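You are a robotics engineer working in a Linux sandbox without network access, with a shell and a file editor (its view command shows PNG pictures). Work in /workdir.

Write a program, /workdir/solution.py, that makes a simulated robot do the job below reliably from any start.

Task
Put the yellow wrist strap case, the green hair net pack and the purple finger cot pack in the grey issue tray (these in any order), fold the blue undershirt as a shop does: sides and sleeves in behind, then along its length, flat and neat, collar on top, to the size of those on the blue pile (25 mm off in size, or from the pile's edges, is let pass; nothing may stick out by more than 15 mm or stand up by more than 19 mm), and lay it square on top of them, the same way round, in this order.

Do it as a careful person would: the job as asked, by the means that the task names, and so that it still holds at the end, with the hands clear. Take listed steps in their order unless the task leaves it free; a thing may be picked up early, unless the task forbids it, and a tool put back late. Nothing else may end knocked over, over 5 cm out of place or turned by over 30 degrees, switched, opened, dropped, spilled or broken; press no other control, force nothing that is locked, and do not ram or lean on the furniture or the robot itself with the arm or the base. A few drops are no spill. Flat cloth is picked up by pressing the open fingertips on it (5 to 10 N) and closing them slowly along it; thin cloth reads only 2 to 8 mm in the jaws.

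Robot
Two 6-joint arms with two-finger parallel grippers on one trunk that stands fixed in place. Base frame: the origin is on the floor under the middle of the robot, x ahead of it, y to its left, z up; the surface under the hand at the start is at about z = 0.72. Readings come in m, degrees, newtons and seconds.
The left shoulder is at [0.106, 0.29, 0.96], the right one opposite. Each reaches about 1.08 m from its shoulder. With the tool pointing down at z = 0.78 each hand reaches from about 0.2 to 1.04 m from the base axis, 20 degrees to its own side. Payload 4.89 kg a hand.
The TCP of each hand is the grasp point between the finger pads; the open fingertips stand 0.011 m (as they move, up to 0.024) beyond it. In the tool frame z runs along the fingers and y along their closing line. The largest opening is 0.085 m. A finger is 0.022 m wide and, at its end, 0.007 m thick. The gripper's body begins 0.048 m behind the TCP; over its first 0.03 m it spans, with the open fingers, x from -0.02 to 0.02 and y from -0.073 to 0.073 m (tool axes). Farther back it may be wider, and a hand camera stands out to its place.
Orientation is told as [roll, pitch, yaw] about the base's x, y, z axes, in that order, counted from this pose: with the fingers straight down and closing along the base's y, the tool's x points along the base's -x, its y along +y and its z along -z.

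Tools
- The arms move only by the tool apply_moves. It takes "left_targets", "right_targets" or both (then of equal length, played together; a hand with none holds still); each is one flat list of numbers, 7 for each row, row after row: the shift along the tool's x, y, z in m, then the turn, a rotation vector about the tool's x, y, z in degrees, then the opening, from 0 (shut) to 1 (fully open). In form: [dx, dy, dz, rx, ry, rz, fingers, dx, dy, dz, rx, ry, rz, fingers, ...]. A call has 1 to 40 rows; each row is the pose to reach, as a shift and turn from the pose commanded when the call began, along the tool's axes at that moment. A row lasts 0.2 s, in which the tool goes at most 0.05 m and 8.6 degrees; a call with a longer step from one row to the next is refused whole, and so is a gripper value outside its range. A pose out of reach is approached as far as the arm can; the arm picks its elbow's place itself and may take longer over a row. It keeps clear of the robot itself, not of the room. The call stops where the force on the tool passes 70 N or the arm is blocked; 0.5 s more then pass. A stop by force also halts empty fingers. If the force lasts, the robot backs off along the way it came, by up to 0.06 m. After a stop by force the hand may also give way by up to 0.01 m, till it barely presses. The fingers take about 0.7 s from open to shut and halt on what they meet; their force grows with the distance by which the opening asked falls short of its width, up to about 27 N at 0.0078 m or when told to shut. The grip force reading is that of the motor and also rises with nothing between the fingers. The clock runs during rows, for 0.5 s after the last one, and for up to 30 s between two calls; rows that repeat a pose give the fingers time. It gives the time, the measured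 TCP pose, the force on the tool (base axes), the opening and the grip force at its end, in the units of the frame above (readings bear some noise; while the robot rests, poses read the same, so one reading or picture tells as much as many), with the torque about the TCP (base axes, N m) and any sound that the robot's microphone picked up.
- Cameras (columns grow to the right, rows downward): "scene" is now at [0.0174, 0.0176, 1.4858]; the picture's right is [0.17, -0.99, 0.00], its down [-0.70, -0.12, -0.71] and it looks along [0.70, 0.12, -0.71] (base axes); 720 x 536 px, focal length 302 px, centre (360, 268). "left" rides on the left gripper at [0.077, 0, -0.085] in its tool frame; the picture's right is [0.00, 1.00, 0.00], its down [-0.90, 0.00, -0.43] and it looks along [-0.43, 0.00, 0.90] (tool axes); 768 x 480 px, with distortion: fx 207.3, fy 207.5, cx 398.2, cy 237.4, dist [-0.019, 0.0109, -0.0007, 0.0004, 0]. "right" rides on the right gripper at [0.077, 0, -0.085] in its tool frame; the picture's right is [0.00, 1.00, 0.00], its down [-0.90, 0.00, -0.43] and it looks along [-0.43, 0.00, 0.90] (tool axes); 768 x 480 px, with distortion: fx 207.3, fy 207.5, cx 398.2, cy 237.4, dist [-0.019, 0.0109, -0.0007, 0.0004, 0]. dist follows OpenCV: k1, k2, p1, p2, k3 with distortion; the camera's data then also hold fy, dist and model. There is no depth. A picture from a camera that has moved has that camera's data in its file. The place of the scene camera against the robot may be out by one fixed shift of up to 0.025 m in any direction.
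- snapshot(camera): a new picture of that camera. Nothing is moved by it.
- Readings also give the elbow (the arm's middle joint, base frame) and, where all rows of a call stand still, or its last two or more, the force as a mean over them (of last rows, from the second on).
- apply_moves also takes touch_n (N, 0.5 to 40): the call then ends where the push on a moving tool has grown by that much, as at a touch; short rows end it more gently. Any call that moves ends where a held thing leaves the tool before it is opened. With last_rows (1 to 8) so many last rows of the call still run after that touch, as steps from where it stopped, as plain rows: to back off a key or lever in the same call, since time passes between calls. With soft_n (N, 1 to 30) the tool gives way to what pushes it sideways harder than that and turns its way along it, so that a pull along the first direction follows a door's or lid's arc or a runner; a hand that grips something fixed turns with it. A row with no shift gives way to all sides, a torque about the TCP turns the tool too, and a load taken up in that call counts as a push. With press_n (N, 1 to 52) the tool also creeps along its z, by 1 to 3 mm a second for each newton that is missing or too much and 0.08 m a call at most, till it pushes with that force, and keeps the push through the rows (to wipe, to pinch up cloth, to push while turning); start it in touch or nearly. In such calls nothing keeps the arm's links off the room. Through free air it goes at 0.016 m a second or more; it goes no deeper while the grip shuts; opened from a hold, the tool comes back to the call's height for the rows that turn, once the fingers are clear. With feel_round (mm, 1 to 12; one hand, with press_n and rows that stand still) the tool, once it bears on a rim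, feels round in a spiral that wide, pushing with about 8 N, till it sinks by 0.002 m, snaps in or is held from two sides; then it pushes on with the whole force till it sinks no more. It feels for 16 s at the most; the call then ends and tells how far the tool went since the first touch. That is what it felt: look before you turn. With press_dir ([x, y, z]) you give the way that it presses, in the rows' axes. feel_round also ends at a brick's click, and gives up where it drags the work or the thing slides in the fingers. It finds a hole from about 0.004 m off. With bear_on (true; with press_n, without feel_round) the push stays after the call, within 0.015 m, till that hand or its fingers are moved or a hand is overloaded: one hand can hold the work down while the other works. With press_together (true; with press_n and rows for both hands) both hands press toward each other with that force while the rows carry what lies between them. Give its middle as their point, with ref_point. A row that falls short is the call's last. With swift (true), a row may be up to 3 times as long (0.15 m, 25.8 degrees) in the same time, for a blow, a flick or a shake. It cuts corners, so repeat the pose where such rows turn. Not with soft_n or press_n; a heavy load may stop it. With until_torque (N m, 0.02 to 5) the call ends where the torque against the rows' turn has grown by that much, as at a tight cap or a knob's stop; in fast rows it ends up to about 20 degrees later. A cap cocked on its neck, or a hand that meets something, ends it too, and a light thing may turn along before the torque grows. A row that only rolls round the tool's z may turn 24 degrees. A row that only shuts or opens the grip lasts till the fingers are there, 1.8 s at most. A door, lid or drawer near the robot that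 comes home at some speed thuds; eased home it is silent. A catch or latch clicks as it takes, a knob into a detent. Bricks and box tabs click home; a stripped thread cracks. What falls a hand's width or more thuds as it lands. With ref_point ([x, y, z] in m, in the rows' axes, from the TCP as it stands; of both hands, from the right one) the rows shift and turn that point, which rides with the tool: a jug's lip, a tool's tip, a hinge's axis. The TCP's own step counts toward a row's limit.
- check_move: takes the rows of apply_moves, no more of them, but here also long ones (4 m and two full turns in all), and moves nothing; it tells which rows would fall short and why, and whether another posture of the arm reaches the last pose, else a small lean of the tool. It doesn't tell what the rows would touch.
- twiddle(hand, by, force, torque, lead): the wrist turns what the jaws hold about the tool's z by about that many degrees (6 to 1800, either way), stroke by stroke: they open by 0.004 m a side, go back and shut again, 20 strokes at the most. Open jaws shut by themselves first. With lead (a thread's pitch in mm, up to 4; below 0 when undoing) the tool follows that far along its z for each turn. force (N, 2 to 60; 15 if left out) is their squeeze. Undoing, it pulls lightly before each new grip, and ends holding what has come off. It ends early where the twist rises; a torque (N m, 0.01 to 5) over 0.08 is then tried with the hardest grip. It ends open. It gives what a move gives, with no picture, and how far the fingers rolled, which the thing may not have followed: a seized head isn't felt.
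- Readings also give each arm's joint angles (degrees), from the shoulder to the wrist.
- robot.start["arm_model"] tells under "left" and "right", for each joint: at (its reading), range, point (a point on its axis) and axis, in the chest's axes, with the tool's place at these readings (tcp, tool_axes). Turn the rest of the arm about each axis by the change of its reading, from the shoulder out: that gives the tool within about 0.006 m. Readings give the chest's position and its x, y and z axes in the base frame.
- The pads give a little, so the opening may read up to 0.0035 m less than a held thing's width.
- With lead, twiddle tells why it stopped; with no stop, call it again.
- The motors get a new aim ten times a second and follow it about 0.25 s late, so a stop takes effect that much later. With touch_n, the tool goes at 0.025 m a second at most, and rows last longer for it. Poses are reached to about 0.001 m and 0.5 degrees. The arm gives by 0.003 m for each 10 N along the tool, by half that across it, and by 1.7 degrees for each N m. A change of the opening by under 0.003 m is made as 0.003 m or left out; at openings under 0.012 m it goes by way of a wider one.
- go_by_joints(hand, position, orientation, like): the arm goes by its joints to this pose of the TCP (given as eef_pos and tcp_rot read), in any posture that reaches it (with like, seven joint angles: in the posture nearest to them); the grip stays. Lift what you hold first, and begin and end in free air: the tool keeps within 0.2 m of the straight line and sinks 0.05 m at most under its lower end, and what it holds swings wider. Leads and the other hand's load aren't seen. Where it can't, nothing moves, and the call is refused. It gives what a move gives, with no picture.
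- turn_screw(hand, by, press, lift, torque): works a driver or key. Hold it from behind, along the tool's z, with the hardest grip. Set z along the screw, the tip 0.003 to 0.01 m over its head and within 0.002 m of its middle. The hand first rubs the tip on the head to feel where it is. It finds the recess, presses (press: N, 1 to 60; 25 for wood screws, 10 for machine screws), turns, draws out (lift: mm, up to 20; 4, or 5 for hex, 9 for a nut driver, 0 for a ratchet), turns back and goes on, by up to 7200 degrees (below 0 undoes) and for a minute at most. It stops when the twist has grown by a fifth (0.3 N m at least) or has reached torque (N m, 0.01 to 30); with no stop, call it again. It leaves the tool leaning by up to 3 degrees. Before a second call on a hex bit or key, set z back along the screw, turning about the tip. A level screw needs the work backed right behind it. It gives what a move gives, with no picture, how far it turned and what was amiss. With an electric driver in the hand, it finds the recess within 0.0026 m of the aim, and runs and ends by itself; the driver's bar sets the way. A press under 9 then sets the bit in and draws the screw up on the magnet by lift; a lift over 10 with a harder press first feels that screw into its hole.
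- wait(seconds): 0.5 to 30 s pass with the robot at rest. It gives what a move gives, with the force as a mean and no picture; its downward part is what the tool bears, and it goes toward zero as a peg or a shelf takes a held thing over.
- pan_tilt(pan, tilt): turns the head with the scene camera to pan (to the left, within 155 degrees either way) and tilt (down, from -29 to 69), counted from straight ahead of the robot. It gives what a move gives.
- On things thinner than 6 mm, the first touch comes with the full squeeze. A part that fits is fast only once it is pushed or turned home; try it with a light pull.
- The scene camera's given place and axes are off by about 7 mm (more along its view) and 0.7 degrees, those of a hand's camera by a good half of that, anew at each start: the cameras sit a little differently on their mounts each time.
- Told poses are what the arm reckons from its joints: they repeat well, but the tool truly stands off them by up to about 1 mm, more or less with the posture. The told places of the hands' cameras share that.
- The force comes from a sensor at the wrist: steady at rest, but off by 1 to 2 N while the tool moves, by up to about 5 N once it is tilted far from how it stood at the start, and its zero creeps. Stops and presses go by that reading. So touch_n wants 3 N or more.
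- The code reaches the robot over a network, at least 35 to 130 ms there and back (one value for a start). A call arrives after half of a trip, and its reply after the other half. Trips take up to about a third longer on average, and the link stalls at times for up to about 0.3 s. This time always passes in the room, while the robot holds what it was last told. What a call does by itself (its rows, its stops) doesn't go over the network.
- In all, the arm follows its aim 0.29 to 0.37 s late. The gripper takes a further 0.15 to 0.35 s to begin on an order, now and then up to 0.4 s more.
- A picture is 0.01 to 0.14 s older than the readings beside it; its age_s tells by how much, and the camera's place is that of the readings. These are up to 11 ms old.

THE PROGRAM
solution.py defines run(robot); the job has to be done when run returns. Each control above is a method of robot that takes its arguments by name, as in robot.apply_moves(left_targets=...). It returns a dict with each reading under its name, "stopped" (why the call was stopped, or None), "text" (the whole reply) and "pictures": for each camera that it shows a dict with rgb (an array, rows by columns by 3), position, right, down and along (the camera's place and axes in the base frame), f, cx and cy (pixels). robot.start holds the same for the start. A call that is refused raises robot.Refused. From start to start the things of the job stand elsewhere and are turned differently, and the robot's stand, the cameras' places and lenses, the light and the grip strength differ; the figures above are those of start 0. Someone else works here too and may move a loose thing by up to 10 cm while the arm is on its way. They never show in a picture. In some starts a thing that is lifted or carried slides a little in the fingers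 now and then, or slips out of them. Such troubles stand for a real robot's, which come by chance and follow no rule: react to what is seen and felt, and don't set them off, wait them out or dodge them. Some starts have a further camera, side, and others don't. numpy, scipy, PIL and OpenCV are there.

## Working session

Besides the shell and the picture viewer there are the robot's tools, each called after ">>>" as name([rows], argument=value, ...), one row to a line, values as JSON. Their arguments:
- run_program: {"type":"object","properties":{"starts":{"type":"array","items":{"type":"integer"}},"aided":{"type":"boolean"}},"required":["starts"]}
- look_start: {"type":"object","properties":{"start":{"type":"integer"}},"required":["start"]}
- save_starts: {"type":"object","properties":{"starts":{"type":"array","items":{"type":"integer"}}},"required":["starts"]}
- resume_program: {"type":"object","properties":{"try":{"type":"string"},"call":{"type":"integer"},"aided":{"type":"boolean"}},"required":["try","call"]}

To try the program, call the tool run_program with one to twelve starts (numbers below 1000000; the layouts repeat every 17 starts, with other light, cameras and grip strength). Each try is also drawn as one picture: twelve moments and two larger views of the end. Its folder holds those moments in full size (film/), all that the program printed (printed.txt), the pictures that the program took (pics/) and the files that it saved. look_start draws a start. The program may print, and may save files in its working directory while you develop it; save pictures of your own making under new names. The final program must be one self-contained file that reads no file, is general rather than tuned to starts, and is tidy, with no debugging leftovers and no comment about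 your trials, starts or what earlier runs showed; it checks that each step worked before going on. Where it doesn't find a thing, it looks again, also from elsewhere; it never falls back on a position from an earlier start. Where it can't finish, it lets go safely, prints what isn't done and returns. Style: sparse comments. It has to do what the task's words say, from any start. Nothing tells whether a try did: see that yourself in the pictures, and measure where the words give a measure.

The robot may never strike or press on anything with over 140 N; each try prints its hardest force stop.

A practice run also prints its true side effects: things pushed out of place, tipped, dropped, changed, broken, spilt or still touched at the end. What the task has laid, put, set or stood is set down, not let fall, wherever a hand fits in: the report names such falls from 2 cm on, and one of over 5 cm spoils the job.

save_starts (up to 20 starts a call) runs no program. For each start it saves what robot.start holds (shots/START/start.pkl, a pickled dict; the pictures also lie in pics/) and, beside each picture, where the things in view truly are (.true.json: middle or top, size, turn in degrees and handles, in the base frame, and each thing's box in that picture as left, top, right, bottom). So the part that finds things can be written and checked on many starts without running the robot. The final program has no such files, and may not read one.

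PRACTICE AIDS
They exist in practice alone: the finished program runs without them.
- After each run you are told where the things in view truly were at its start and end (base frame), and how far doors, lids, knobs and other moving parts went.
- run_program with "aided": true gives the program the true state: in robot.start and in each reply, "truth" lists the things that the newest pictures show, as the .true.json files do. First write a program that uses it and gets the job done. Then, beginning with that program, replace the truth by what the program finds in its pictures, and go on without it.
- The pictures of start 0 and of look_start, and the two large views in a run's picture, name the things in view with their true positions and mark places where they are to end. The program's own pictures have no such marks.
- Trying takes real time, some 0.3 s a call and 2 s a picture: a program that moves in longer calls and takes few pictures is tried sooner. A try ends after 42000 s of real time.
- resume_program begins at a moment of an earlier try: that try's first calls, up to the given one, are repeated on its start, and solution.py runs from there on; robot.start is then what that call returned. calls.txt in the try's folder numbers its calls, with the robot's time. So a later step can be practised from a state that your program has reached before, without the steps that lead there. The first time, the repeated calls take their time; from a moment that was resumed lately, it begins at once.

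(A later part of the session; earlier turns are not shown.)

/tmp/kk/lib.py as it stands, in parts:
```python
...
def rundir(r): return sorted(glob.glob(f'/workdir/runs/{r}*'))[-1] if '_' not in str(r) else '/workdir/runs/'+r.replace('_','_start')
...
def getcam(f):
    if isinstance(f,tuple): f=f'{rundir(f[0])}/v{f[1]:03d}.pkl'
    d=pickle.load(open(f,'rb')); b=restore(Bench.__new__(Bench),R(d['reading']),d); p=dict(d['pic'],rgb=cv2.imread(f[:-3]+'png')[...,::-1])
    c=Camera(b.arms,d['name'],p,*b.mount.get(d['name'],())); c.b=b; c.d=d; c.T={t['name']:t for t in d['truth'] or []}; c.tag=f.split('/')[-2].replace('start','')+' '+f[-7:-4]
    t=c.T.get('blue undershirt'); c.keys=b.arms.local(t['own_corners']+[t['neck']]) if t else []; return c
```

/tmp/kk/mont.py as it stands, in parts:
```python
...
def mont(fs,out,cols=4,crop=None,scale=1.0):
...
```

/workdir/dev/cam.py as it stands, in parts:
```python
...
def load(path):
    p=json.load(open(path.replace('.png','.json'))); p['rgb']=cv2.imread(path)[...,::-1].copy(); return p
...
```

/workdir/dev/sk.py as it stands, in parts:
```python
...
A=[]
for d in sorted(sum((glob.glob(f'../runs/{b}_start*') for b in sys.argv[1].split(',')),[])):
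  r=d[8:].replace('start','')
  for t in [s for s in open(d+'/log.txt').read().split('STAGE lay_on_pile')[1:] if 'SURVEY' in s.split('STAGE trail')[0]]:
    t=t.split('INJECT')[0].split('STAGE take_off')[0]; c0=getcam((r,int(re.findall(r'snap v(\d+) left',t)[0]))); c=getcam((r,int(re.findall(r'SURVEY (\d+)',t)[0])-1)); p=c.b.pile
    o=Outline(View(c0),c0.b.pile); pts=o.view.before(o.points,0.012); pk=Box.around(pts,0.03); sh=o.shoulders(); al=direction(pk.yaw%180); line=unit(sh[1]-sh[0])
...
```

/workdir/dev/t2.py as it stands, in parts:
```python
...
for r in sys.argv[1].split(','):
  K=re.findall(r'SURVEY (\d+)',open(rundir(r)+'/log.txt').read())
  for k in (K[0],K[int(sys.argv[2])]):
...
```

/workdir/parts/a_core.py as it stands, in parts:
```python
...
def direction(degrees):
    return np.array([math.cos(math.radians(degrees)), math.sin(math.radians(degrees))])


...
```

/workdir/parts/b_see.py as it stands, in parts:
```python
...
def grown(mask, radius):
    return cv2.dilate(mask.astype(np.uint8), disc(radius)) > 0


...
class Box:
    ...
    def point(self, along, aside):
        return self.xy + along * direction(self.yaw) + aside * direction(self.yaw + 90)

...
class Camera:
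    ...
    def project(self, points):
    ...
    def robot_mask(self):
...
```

View /workdir/v/a.png

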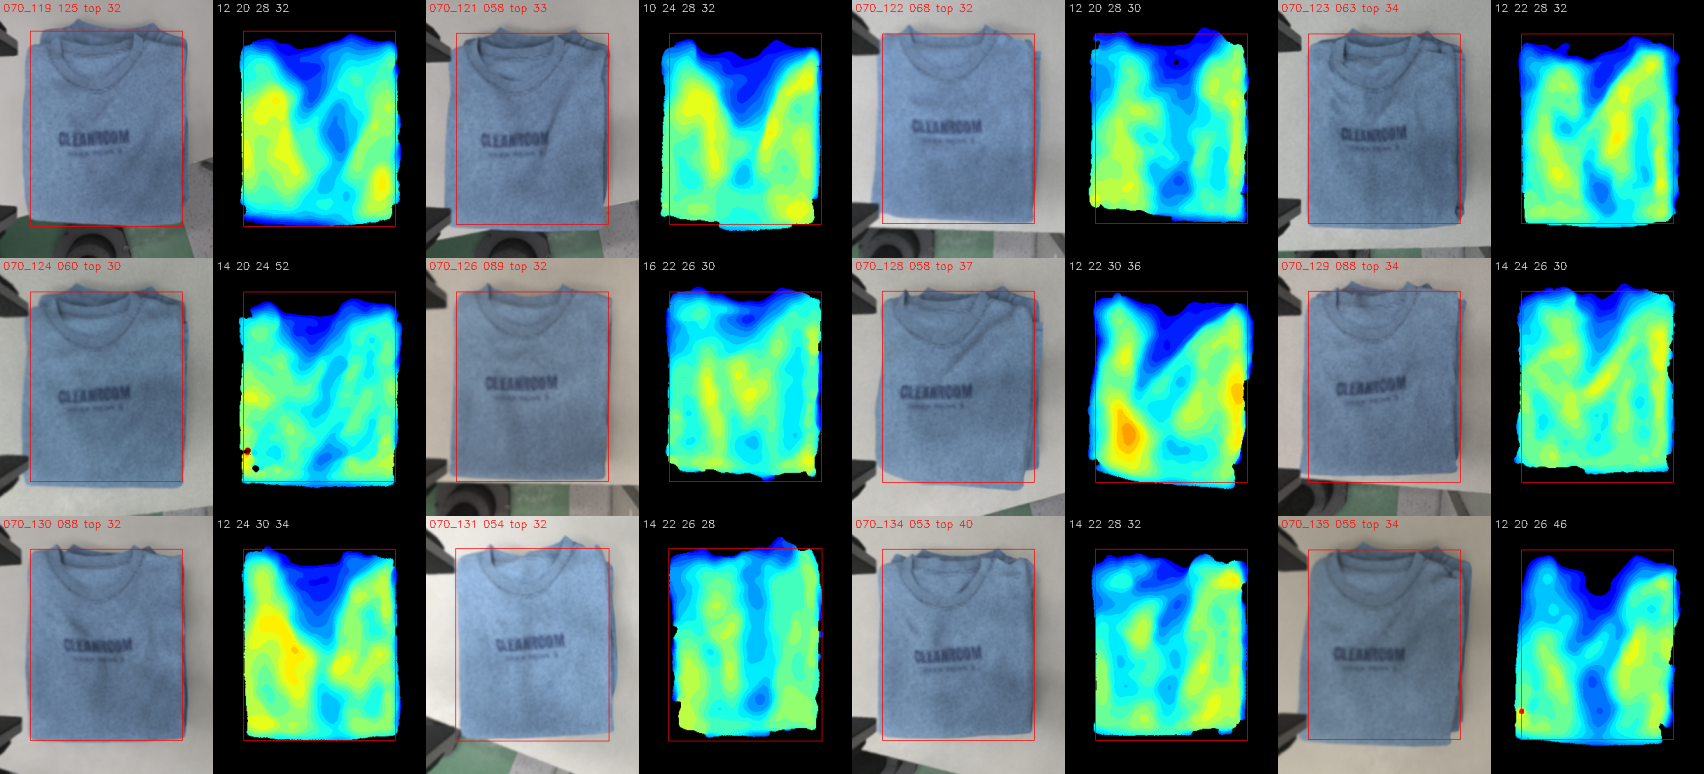

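```bash
cd /workdir/dev && cat > pm.py <<'E'
"""pm.py batches: true shift of the pile's shirts from the last measuring to each survey (along, left, turn)"""
from lib import *
import re
for d in sorted(sum((glob.glob(f'../runs/{b}_start*') for b in sys.argv[1].split(',')),[])):
  r=d[8:].replace('start','')
  for t in [s.split('STAGE put_down')[0] for s in open(d+'/log.txt').read().split('STAGE lay_on_pile')[1:]]:
    K=[int(k) for k in re.findall(r'SURVEY (\d+)',t)]
    if not K: continue
    ld=lambda k:pickle.load(open(f'{d}/v{k:03d}.pkl','rb')); P=lambda k:{round(q['centre'][2],2):q for q in ld(k)['truth'] if q['name'].startswith('folded')}
    k0=int(re.findall(r'snap v(\d+) left',t)[0])-1; P0=P(k0); D=ld(k0); F=np.array(D['frame'])[:2,:2]@np.array([direction(D['pile'][2]),direction(D['pile'][2]+90)]).T
    print(r,*['| '+' '.join('%d:%d,%d,%d'%((z-.72)*50+1,*((np.subtract(q['centre'],P0[z]['centre'])[:2]@F)*1000).round(),q['yaw']-P0[z]['yaw']) for z,q in sorted((P(k)|P(k-1)|P(k-2)).items()) if z in P0) for k in K])
E
python pm.py 068,070; cat t2.py; python t2.py 070_121,070_123,070_128,070_129,070_131,070_134,070_135,070_126 -1
```

```text
068_105 | 1:0,0,0 2:0,0,0 3:0,0,0 | 1:0,0,0 2:0,0,0 3:0,0,0 | 1:0,0,0 2:0,0,0 3:0,0,0 | 1:0,0,0 2:0,0,0 3:0,0,0
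068_106 | 1:0,-1,0 2:1,0,0 3:12,-2,-2 | 1:0,-1,0 2:1,0,0 3:12,-2,-2 | 1:0,-1,0 2:1,0,0 3:12,-2,-2 | 1:0,-1,0 2:1,0,0 3:12,-2,-2
068_107 | 1:0,0,0 2:0,0,0 3:1,0,0 | 1:0,0,0 2:0,0,0 3:1,0,0 | 1:0,0,0 2:0,0,0 3:1,0,0 | 1:0,0,0 2:0,0,0 3:1,0,0
068_108 | 1:0,0,0 2:1,0,0 3:5,-1,-1 | 1:0,0,0 2:1,0,0 3:5,-1,-1 | 1:0,0,0 2:1,0,0 3:5,-1,-1
068_109 | 1:0,0,0 2:0,0,0 3:0,0,0 | 1:0,0,0 2:0,0,0 3:0,0,0 | 1:0,0,0 2:0,0,0 3:0,0,0 | 1:0,0,0 2:0,0,0 3:0,0,0
068_110 | 1:0,0,0 2:0,0,0 3:1,0,0 | 1:0,0,0 2:0,0,0 3:1,0,0 | 1:0,0,0 2:0,0,0 3:1,0,0
068_112 | 1:0,0,0 2:0,0,0 3:3,0,1 | 1:0,0,0 2:0,0,0 3:3,0,1 | 1:0,0,0 2:0,0,0 3:3,0,1 | 1:0,0,0 2:0,0,0 3:3,0,1
068_113 | 1:0,0,0 2:0,0,0 3:2,-1,-1 | 1:0,0,0 2:0,0,0 3:2,-1,-1 | 1:0,0,0 2:0,0,0 3:2,-1,-1 | 1:0,0,0 2:0,0,0 3:3,-1,-1
068_117 | 1:0,0,0 2:0,0,0 3:2,0,0 | 1:0,0,0 2:0,0,0 3:2,0,0 | 1:0,0,0 2:0,0,0 3:2,0,0 | 1:0,0,0 2:0,0,0 3:2,0,0
068_118 | 1:1,0,0 2:1,-1,0 3:4,-1,0 | 1:1,0,0 2:1,-1,0 3:4,-1,0 | 1:1,0,0 2:1,-1,0 3:4,-1,0 | 1:1,0,0 2:1,-1,0 3:4,-1,0
070_119 | 1:0,0,0 2:0,0,0 3:0,0,0 | 1:0,0,0 2:-1,0,0 3:0,0,0 | 1:0,0,0 2:-1,0,0 3:-1,0,0 | 1:0,0,0 2:-1,0,0 3:0,1,0
070_119 | 1:0,0,0 2:1,0,0 3:3,-1,-1 | 1:0,0,0 2:1,0,0 3:3,-1,-1 | 1:0,0,0 2:1,0,0 3:3,-1,-1 | 1:0,0,0 2:1,0,0 3:3,-1,-1
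070_119 | 1:13,-2,-3 2:14,0,-3 3:18,-5,-4 | 1:13,-2,-3 2:14,0,-3 3:18,-4,-4 | 1:13,-2,-3 2:14,0,-3 3:18,-4,-4
070_121 | 1:0,0,0 2:1,0,0 3:8,-1,-3 | 1:0,0,0 2:1,0,0 3:8,-1,-3 | 1:0,0,0 2:1,0,0 3:8,-1,-3
070_122 | 1:0,0,0 2:0,0,0 3:0,0,0 | 1:0,0,0 2:0,0,0 3:0,0,0 | 1:0,0,0 2:0,0,0 3:0,0,0
070_123 | 1:1,0,0 2:1,0,0 3:6,-1,-2 | 1:1,0,0 2:1,0,0 3:6,-1,-2 | 1:1,0,0 2:1,0,0 3:6,-1,-2
070_124 | 1:0,0,0 2:0,-1,0 3:10,-3,-3 | 1:0,0,0 2:1,-1,0 3:10,-3,-3 | 1:0,0,0 2:1,-1,0 3:10,-3,-3
070_126 | 1:0,0,0 2:0,0,0 3:2,-1,-1 | 1:0,0,0 2:0,0,0 3:2,-1,-1 | 1:0,0,0 2:0,0,0 3:2,-1,-1 | 1:0,0,0 2:0,0,0 3:2,-1,-1
070_126 | 1:0,0,0 2:0,0,0 3:1,-1,-1 | 1:0,0,0 2:0,0,0 3:1,-1,0
070_128 | 1:0,0,0 2:0,0,0 3:1,0,0 | 1:0,0,0 2:0,0,0 3:1,0,0 | 1:0,0,0 2:0,0,0 3:1,0,0
070_129 | 1:0,0,0 2:0,0,0 3:0,0,0 | 1:0,0,0 2:0,0,0 3:1,0,0 | 1:0,0,0 2:0,0,0 3:1,0,0
070_129 | 1:1,0,0 2:0,-1,0 3:18,-3,-2 | 1:1,0,0 2:0,-1,0 3:18,-3,-2 | 1:1,0,0 2:0,-1,0 3:18,-3,-2
070_130 | 1:0,0,0 2:0,0,0 3:4,-1,-1 | 1:0,0,0 2:0,0,0 3:4,-1,-1 | 1:0,0,0 2:0,0,0 3:4,-1,-1
070_130 | 1:0,0,0 2:0,0,0 3:8,-2,-2 | 1:0,0,0 2:0,0,0 3:8,-2,-2 | 1:0,0,0 2:0,0,0 3:8,-2,-2 | 1:0,0,0 2:0,0,0 3:8,-2,-2
070_131 | 1:0,0,0 2:0,0,0 3:0,0,0 | 1:0,0,0 2:0,0,0 3:0,0,0 | 1:0,0,0 2:0,0,0 3:0,0,0
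070_134 | 1:0,0,0 2:0,0,0 3:2,0,0 | 1:0,0,0 2:0,0,0 3:2,0,0 | 1:0,0,0 2:0,0,0 3:2,0,0
070_135 | 1:1,-1,0 2:1,0,-1 3:11,-3,-5 | 1:1,-1,0 2:1,0,-1 3:11,-3,-5
from lib import *
import re
ims=[]
for r in sys.argv[1].split(','):
  K=re.findall(r'SURVEY (\d+)',open(rundir(r)+'/log.txt').read())
  for k in (K[0],K[int(sys.argv[2])]):
    for i in (2,1,0):
        c=getcam((r,int(k)-i)); p=c.b.pile; cells=np.moveaxis(np.mgrid[0.2:0.06:-0.0006,-0.01:-0.17:-0.0006],0,-1)
        a=cv2.remap(np.float32(c.picture['rgb']),c.project(np.insert(p.point(cells[...,:1],cells[...,1:]),2,p.height+0.025,axis=2)),None,cv2.INTER_CUBIC); a=np.uint8((a*150/np.median(a[...,1])).clip(0,255))[...,::-1].copy()
        cv2.putText(a,c.tag,(4,16),0,0.5,(0,0,255),1); ims.append(a)
mont(ims,'/workdir/v/a.png',6,scale=0.9)
```

View /workdir/v/a.png

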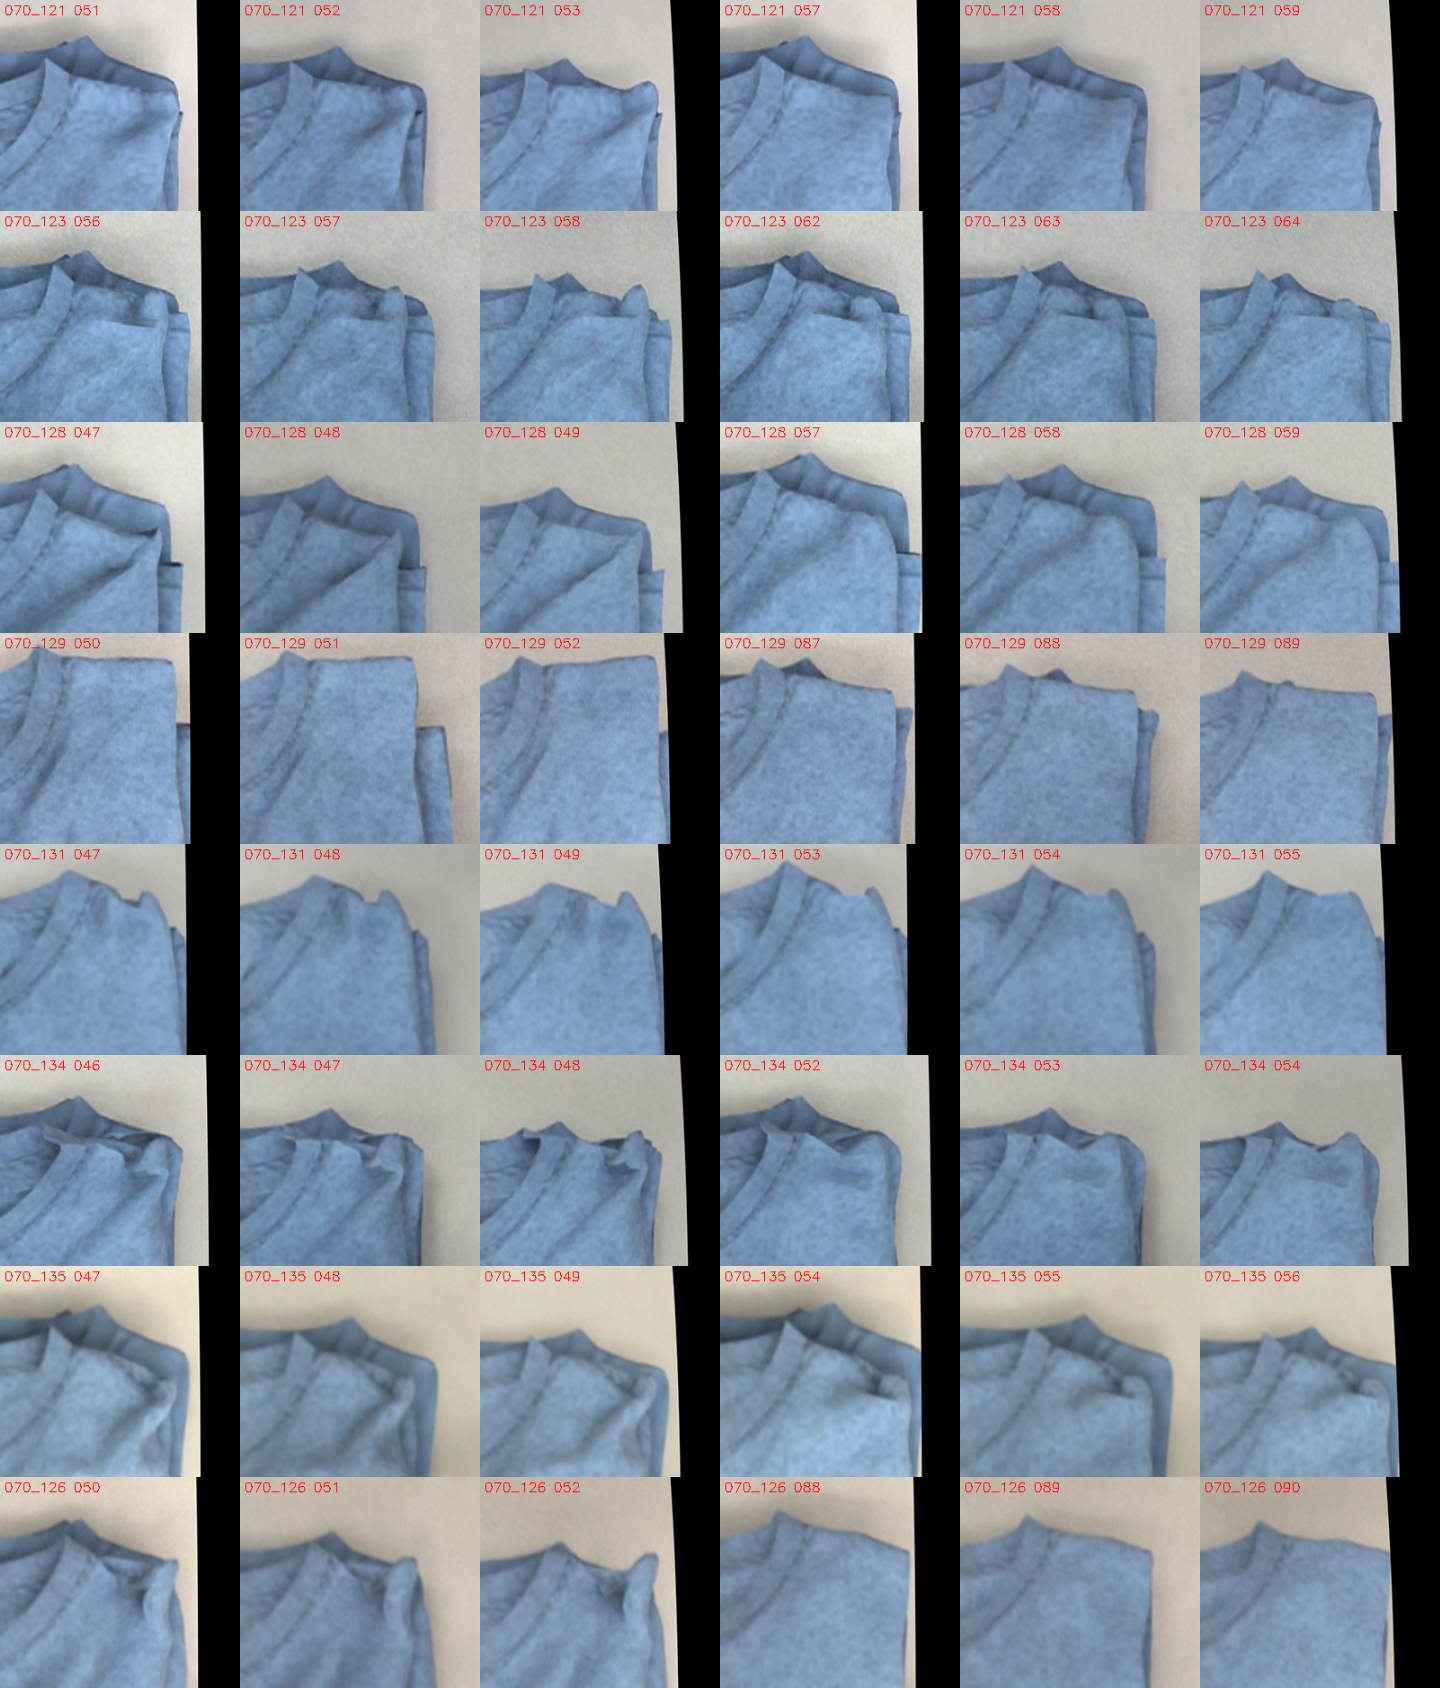

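```bash
cd /workdir/runs && for r in 070_start135 070_start129 070_start119 070_start124 070_start131 070_start122; do echo $r; grep -B2 -A6 "PEEK laid" $r/log.txt | tail -9 | grep -v PEEK | cut -c1-190 | sed 's/\[[0-9]*s t=[0-9.]*\]//' | head -4; done; cd ../dev; cat > x6.py <<'E'
from lib import *
import re
for r in sys.argv[1].split(','):
    L=open(rundir(r)+'/calls.txt').read().split('\n'); print(len(L)); print('\n'.join(l[:300] for l in L[100:103])); break
E
python x6.py 070_135; ls ../runs/070_start135/pics | tail -4
```

```text
070_start135
#104  25 |l [0.13,-0.118,0.409] F[0.6,-2.6,-1.2] w0.0068 |r [0.06,-0.349,0.404] F[0.8,3.5,-0.5] w0.0072 
#105  13 |l [0.43,-0.198,0.11] F[-1.3,-1.1,0.2] w0.0068 |r [0.38,-0.437,0.108] F[-0.5,2.5,1.0] w0.0072 
#106  8 |l [0.409,-0.172,0.196] F[1.3,-0.1,-1.1] w0.035 |r [0.394,-0.464,0.107] F[-0.3,1.5,-0.8] w0.0068 
#107  9 |l [0.41,-0.172,0.196] F[0.6,0.4,-1.4] w0.035 |r [0.413,-0.496,0.188] F[1.9,0.3,-1.4] w0.0353 
070_start129
#195  27 |l [-0.018,-0.373,0.376] F[1.1,-6.0,1.2] w0.0064 |r [0.006,-0.591,0.389] F[-2.0,5.3,-0.7] w0.0075 
#196  14 |l [0.281,-0.326,0.109] F[-0.4,-10.5,3.9] w0.0064 |r [0.32,-0.561,0.109] F[-3.7,8.3,2.4] w0.0075 
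#197  8 |l [0.275,-0.296,0.199] F[-3.1,-1.0,3.6] w0.0356 |r [0.341,-0.582,0.109] F[-1.6,0.9,0.5] w0.0072 
#198  9 |l [0.275,-0.296,0.2] F[-2.7,-1.2,3.5] w0.0356 |r [0.381,-0.589,0.186] F[0.3,-0.2,-0.5] w0.0356 
070_start119
#298  27 |l [-0.045,-0.2,0.41] F[-0.1,-4.3,-1.6] w0.0076 |r [-0.122,-0.427,0.406] F[0.2,3.8,-0.4] w0.0068 
#299  13 |l [0.257,-0.292,0.11] F[-0.9,-2.3,-0.4] w0.0076 |r [0.198,-0.528,0.11] F[-1.9,3.1,1.0] w0.0068 
#300  7 |l [0.241,-0.264,0.196] F[0.5,-0.3,-1.5] w0.0356 |r [0.217,-0.557,0.106] F[-2.1,1.5,0.5] w0.0068 
#301  9 |l [0.241,-0.265,0.196] F[0.5,-0.5,-1.5] w0.0356 |r [0.261,-0.596,0.19] F[-0.6,0.3,-0.4] w0.0352 
070_start124
#113  25 |l [0.071,-0.218,0.403] F[0.1,-4.3,-0.5] w0.0077 |r [0.029,-0.455,0.397] F[0.7,4.6,-1.0] w0.0068 
#114  13 |l [0.375,-0.254,0.111] F[-1.6,-1.8,2.3] w0.0077 |r [0.353,-0.493,0.11] F[-1.2,2.6,-0.3] w0.0065 
#115  7 |l [0.361,-0.225,0.197] F[-0.7,1.9,1.5] w0.0357 |r [0.374,-0.519,0.106] F[-0.9,1.8,-1.8] w0.0065 
#116  9 |l [0.361,-0.225,0.197] F[-0.5,1.1,1.9] w0.0357 |r [0.417,-0.546,0.19] F[0.7,0.8,-0.7] w0.0347 
070_start131
#102  28 |l [-0.034,-0.454,0.403] F[2.7,-4.3,1.8] w0.007 |r [0.049,-0.667,0.402] F[-3.3,4.4,-0.7] w0.0082 
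#103  13 |l [0.269,-0.336,0.109] F[1.1,-5.0,3.3] w0.007 |r [0.356,-0.545,0.108] F[-3.6,2.9,0.6] w0.0082 
#104  7 |l [0.257,-0.3,0.2] F[-0.5,-1.3,3.0] w0.0351 |r [0.384,-0.555,0.107] F[-2.2,0.2,0.1] w0.0074 
#105  8 |l [0.257,-0.3,0.2] F[-0.1,-1.4,3.2] w0.0351 |r [0.429,-0.545,0.185] F[0.3,0.3,-0.3] w0.0347 
070_start122
#126  27 |l [-0.002,-0.29,0.414] F[0.6,-4.2,-0.9] w0.0072 |r [-0.009,-0.528,0.41] F[-1.4,4.0,-0.3] w0.008 
#127  13 |l [0.32,-0.278,0.107] F[-0.4,-3.0,0.5] w0.0068 |r [0.329,-0.517,0.109] F[-1.7,1.7,0.9] w0.008 
#128  7 |l [0.304,-0.246,0.196] F[0.4,-0.5,0.0] w0.035 |r [0.353,-0.538,0.106] F[-1.7,0.6,0.6] w0.008 
#129  8 |l [0.304,-0.246,0.196] F[0.4,-0.2,-0.5] w0.035 |r [0.403,-0.554,0.188] F[-0.6,-0.6,-0.8] w0.0357 
214
101 165.8 s snapshot
102 168.0 s apply_moves
103 170.1 s apply_moves
243_left.json
243_left.png
249_left.json
249_left.png
```

```bash
cd /workdir/dev && ls ../runs/067_start96 | grep -v "^v[0-9]"; grep -n -A32 "def pat" ../runs/067_start96/solution.py | head -80; grep -n -B3 -A22 "INJECT" ../runs/067_start96/solution.py | tail -50; python pm.py 067 | cut -c1-150
```

```text
calls.txt
film
film.png
log.txt
pics
printed.txt
solution.py
1653:    def pat(self, place):
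1654-        """Presses on the folded shirt, at a place given along and across the pile."""
1655-        arms, pile = self.arms, self.bench.pile
1656-        room = np.array([pile.length / 2 - 0.025, pile.width / 2 - 0.018])
1657-        pose = self.hands.carrying("right", at(pile.point(*np.clip(place, -room, room)), pile.height),
1658-                                   pile.yaw + 90 * (room - np.abs(place)).argmin())
1659-        if pose:
1660-            pose = pose.but(at(pose.p, tip_drop(pose.axes, pose.width) + pile.height + 0.007))
1661-            if arms.pose("right").width:
1662-                arms.move("right", width=0.0)
1663-            arms.travel({"right": pose.but(by=0.045 * UP)})
1664-            arms.go({"right": pose}, 0.12)
1665-            arms.move("right")
1666-            arms.move("right", by=0.045 * UP)
1667-
1668-    def smooth(self):
1669-        """Pats down what stands up, and measures the shirt against the pile."""
1670-        pile, relief = self.bench.pile, self.survey()
1671-        for limit in (0.029, 0.034):
1672-            lumps = sorted(relief.lumps(limit)[:6], key=heading)
1673-            if not lumps:
1674-                break
1675-            for place in lumps:
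1676-                self.pat(place)
1677-            relief = self.survey()
1678-        edges = relief.bounds() * SPAN[:, None] - [pile.length / 2, pile.width / 2]
1679-        edges[0, 0] += FOLDED_HEIGHT / 2  # the fold bulges out beyond the top face
1680-        if not relief.printed:
1681-            raise Trouble("the collar is not on top")
1682-        if max(np.abs(edges).max(), np.abs(edges.sum(axis=0)).max()) > LET_PASS:
1683-            raise Trouble("the folded shirt does not match the pile's edges")
1684-        if relief.lumps(FOLDED_HEIGHT + STAND_UP):
1685-            raise Trouble("the folded shirt does not lie flat")
1875-    arms.move("right", by=0.045 * UP)
1876-_sm2=Shirt.smooth
1877-def _more(s):
1878:    _sm2(s); mode=int(s.bench.robot.start['left_eef_pos'][0]*1e4)%2; _log('INJECT',mode)
1879-    for a in [((0.146,0.085),(0.157,0.085),0.006),((0.115,0.085),(0.185,0.085),0.016)][::1-2*mode]:
1880-        stroke(s,*a); s.survey()
1881-Shirt.smooth=_more
1882-@logged
1883-def run(robot):
1884-    r=Spy(robot); j=Job(r); r.bench=j.bench; j.do()
067_100 | 1:1,0,0 2:0,0,0 3:4,-1,0 | 1:1,0,0 2:0,0,0 3:4,-1,0 | 1:1,0,0 2:0,0,0 3:4,-1,0 | 1:1,0,0 2:0,0,0 3:4,-1,0 | 1:1,0,0 2:0,0,0 3:4,-1,0
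067_101 | 1:0,-1,0 2:0,0,0 3:7,-3,-3 | 1:0,-1,0 2:0,0,0 3:7,-3,-3 | 1:0,-1,0 2:0,0,0 3:7,-3,-3 | 1:0,-1,0 2:0,0,0 3:7,-3,-3
067_101 | 1:0,0,0 2:0,0,0 3:2,0,-1 | 1:0,0,0 2:0,0,0 3:2,0,-1 | 1:0,0,0 2:0,0,0 3:2,0,-1
067_102 | 1:0,0,0 2:0,0,0 3:0,0,0 | 1:0,0,0 2:0,0,0 3:0,0,0 | 1:0,0,0 2:0,0,0 3:0,0,0 | 1:0,0,0 2:0,0,0 3:0,0,0 | 1:0,0,0 2:0,0,0 3:0,0,0
067_104 | 1:0,0,0 2:0,0,0 3:0,0,0 | 1:0,0,0 2:0,0,0 3:0,0,0 | 1:0,0,0 2:0,0,0 3:0,0,0 | 1:0,0,0 2:0,0,0 3:0,0,0 | 1:0,0,0 2:0,0,0 3:0,0,0
067_90 | 1:0,0,0 2:0,0,0 3:0,0,0 | 1:0,0,0 2:0,0,0 3:0,0,0 | 1:0,0,0 2:0,0,0 3:0,0,0 | 1:0,0,0 2:0,0,0 3:0,0,0 | 1:0,0,0 2:0,0,0 3:0,0,0
067_92 | 1:0,0,0 2:0,0,0 3:0,0,0 | 1:0,0,0 2:0,0,0 3:0,0,0 | 1:0,0,0 2:0,0,0 3:0,0,0 | 1:0,0,0 2:0,0,0 3:0,0,0 | 1:0,0,0 2:0,0,0 3:0,0,0
067_93 | 1:0,0,0 2:0,0,0 3:4,-1,-1 | 1:0,0,0 2:0,0,0 3:4,-1,-1 | 1:0,0,0 2:0,0,0 3:4,-1,-1 | 1:0,0,0 2:0,0,0 3:4,-1,-1 | 1:0,0,0 2:0,0,0 3:4,-1,-1
067_94 | 1:1,0,0 2:1,0,0 3:13,-4,-2 | 1:1,0,0 2:1,0,0 3:13,-4,-2 | 1:1,0,0 2:1,0,0 3:13,-4,-2 | 1:1,0,0 2:1,0,0 3:13,-4,-2
067_95 | 1:0,0,0 2:0,0,0 3:0,0,0 | 1:0,0,0 2:0,0,0 3:0,0,0 | 1:0,0,0 2:0,0,0 3:0,0,0 | 1:0,0,0 2:0,0,0 3:0,0,0 | 1:0,0,0 2:0,0,0 3:0,0,0
067_96 | 1:0,0,0 2:0,0,0 3:3,0,-1 | 1:0,0,0 2:0,0,0 3:3,0,-1 | 1:0,0,0 2:0,0,0 3:3,0,-1 | 1:0,0,0 2:0,0,0 3:3,0,-1 | 1:0,0,0 2:0,0,0 3:3,0,-1
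067_97 | 1:0,0,0 2:0,0,0 3:0,0,0 | 1:0,0,0 2:0,0,0 3:0,0,0 | 1:0,0,0 2:0,0,0 3:0,0,0 | 1:0,0,0 2:0,0,0 3:0,0,0 | 1:0,0,0 2:0,0,0 3:0,0,0
```

```bash
cd /workdir/dev && sed -n 1860,1876p ../runs/067_start96/solution.py; grep -h INJECT ../runs/067_start{90,92,93,96,97,104}/log.txt | paste -sd' '; python fin.py 067_90,067_92,067_93,067_96,067_97,067_104 -3 -2 -1 | cut -c1-12,38-
```

```text
    try: _smooth(s)
    except Trouble: pass
Shirt.smooth=_nosmooth

ROUNDS=3
def stroke(self,a,b,z):
    arms, pile = self.arms, self.bench.pile
    pose = self.hands.carrying("right", at(pile.point(*a), pile.height), pile.yaw + 90)
    pose = pose.but(at(pose.p, tip_drop(pose.axes, pose.width) + pile.height + z))
    arms.move("right", width=0.0)
    arms.travel({"right": pose.but(by=0.045 * UP)})
    arms.go({"right": pose}, 0.12)
    arms.move("right")
    arms.move("right", by=at(pile.point(*b)-pile.point(*a),0),speed=0.06)
    arms.move("right")
    arms.move("right", by=0.045 * UP)
_sm2=Shirt.smooth
INJECT 1 INJECT 0 INJECT 1 INJECT 0 INJECT 0 INJECT 0
067_90 55 ou[-10, 8], [-4, -1]] [[-4, 13], [1, 8]] true [[-21, 3], [-14, 0]] 1.1s
067_90 58 ou[-15, 6], [1, 0]] [[-7, 11], [6, 10]] true [[-23, 3], [0, 3]] 0.9s
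067_90 61 ou[-13, 5], [5, 0]] [[-7, 11], [8, 10]] true [[-23, 3], [2, 3]] 0.9s
067_92 55 ou[-8, 2], [-15, 1]] [[2, 6], [-6, 11]] true [[-12, -2], [-25, -3]] 0.9s
067_92 58 ou[-8, 3], [-13, 1]] [[2, 6], [-5, 11]] true [[-12, -2], [-18, -3]] 0.9s
067_92 61 ou[-8, 2], [-10, 3]] [[2, 6], [-3, 12]] true [[-12, -2], [-16, -3]] 0.9s
067_93 55 ou[-10, -7], [0, -2]] [[-4, 13], [5, 8]] true [[-10, 6], [-8, -2]] 1.0s
067_93 58 ou[-11, -6], [0, -2]] [[-4, 13], [6, 7]] true [[-10, 6], [-3, -1]] 0.9s
067_93 61 ou[-11, -7], [3, -2]] [[-5, 12], [11, 7]] true [[-11, 6], [-1, 0]] 0.9s
067_96 56 ou[-3, 3], [-11, -11]] [[6, 9], [-2, -3]] true [[-3, 5], [-17, -7]] 0.9s
067_96 59 ou[-3, 3], [-13, -11]] [[6, 9], [-3, -4]] true [[-3, 5], [-17, -7]] 0.9s
067_96 62 ou[-21, 4], [11, -8]] [[-8, 8], [17, -3]] true [[-18, 3], [2, -6]] 0.9s
067_97 59 ou[-13, 2], [-9, 8]] [[-3, 19], [-2, 12]] true [[-17, 15], [-16, 8]] 0.9s
067_97 62 ou[-15, 2], [-5, 7]] [[-4, 18], [0, 11]] true [[-17, 15], [-16, 11]] 0.9s
067_97 65 ou[-15, 3], [-7, 7]] [[-4, 18], [1, 11]] true [[-17, 14], [-15, 12]] 0.9s
067_104 59 o[[-9, 7], [-4, -8]] [[-4, 13], [4, 1]] true [[-19, 12], [-10, -12]] 0.9s
067_104 62 o[[-9, 8], [-4, -7]] [[-4, 13], [4, 1]] true [[-19, 12], [-10, -12]] 1.0s
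067_104 65 o[[-9, 8], [1, -5]] [[-4, 13], [6, 2]] true [[-20, 12], [-10, -11]] 0.9s
```

View /workdir/v/a.png

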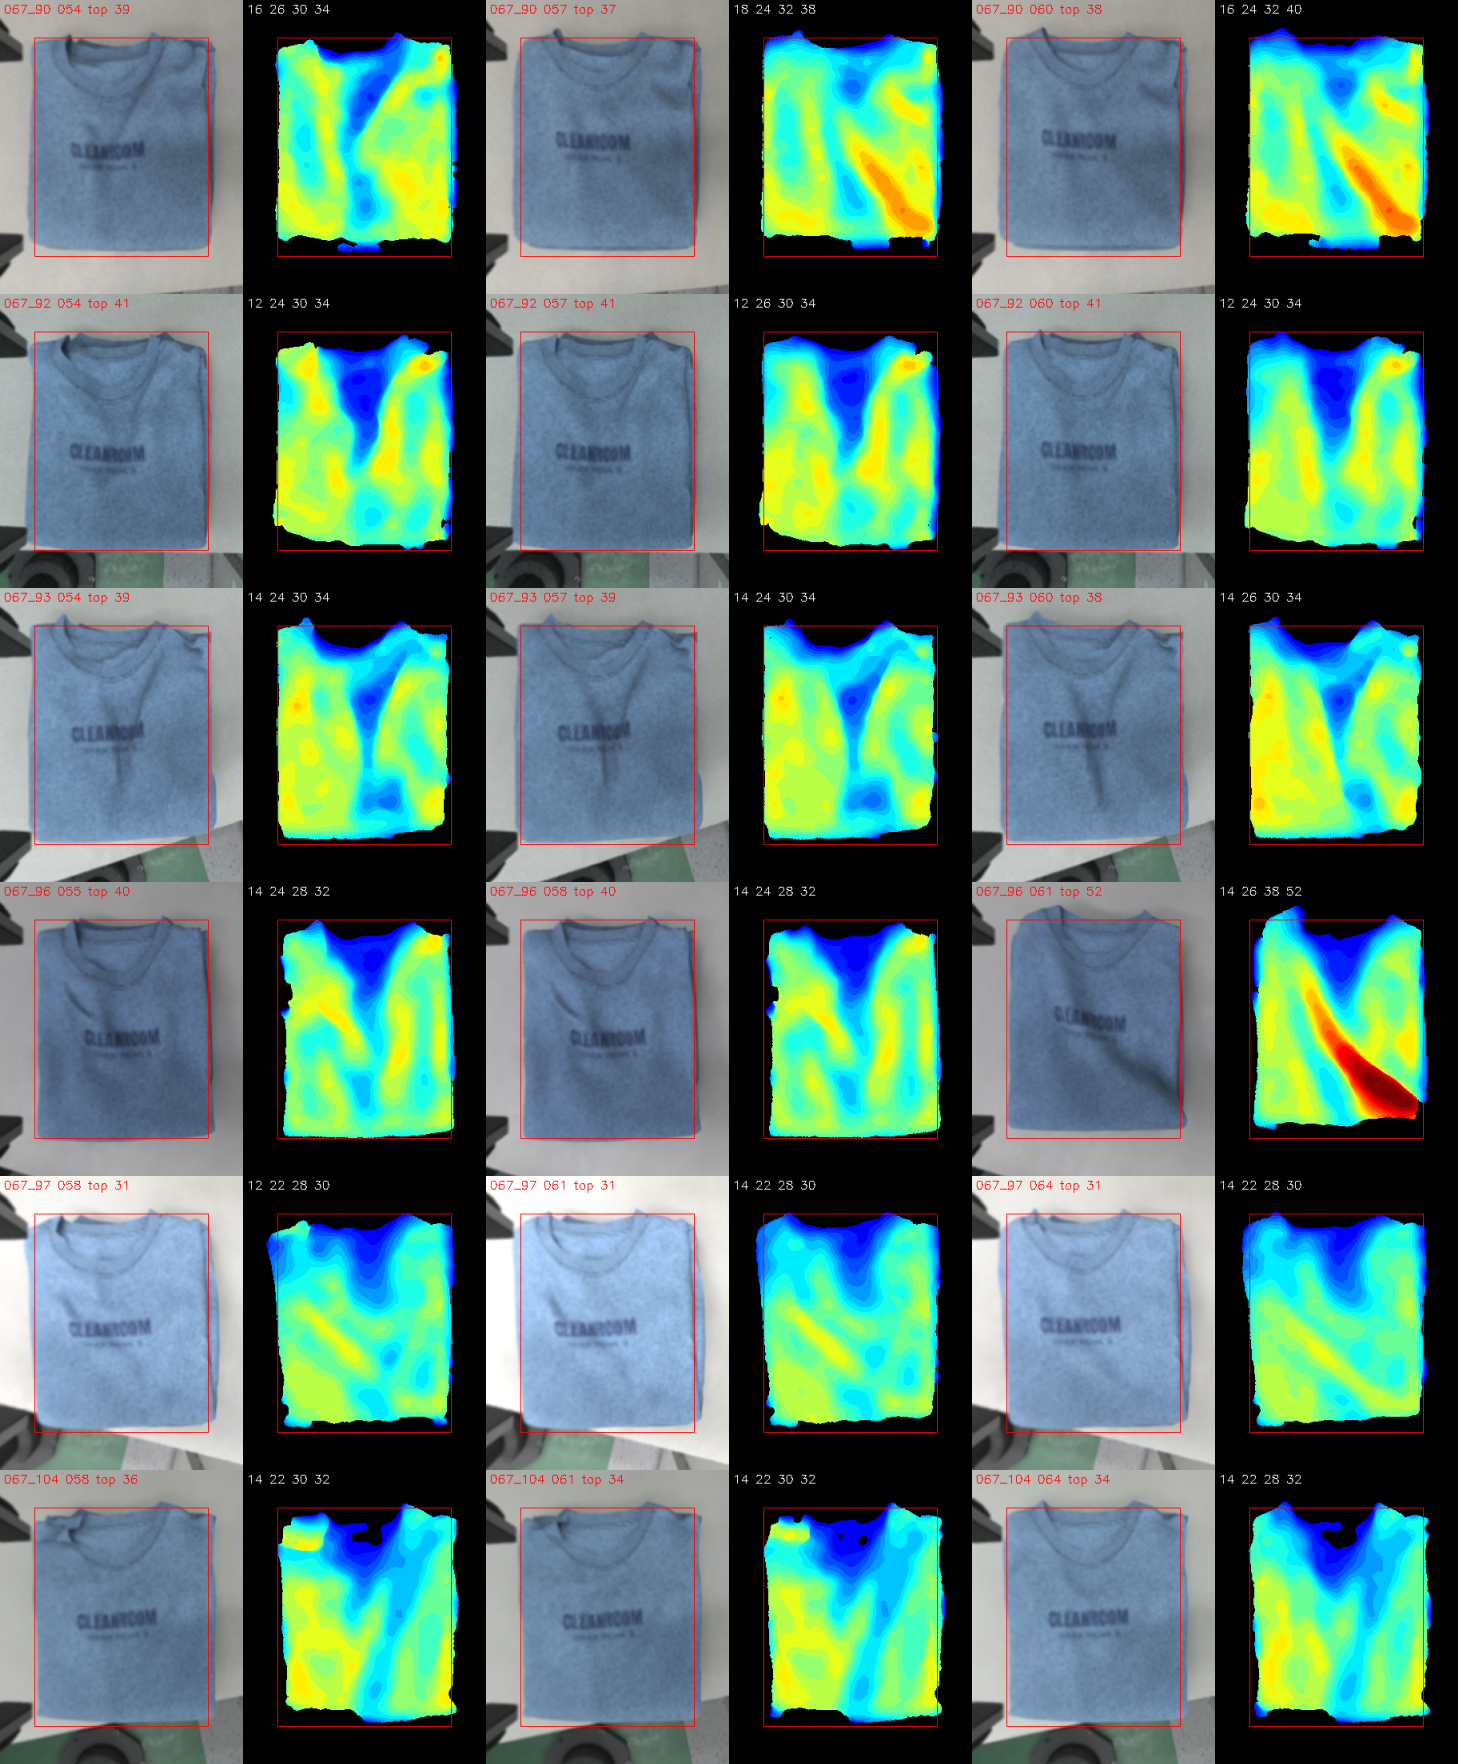

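```bash
cd /workdir/dev && cat > x6.py <<'E'
from lib import *
import re
ims=[]
for r in sys.argv[1].split(','):
    k=int(re.findall(r'SURVEY (\d+)',open(rundir(r)+'/log.txt').read())[-1])
    for i in (2,1,0):
        c=getcam((r,k-i)); p=c.b.pile; cells=np.moveaxis(np.mgrid[0.23:-0.23:-0.001,0.25:-0.19:-0.001],0,-1); px=c.project(np.insert(p.point(cells[...,:1],cells[...,1:]),2,p.height+0.025,axis=2))
        a=cv2.remap(np.float32(c.picture['rgb']),px,None,cv2.INTER_CUBIC); a=np.uint8((a*150/np.median(a[...,1])).clip(0,255))[...,::-1].copy(); m=cv2.remap(c.robot_mask(),px,None,0)>0; a[m&grown(~m,1)]=(0,0,255)
        cv2.putText(a,c.tag,(4,16),0,0.5,(0,0,255),1); ims.append(a)
mont(ims,'/workdir/v/a.png',3,scale=1)
E
python x6.py 070_124,070_135
```

```text
(no output)
```

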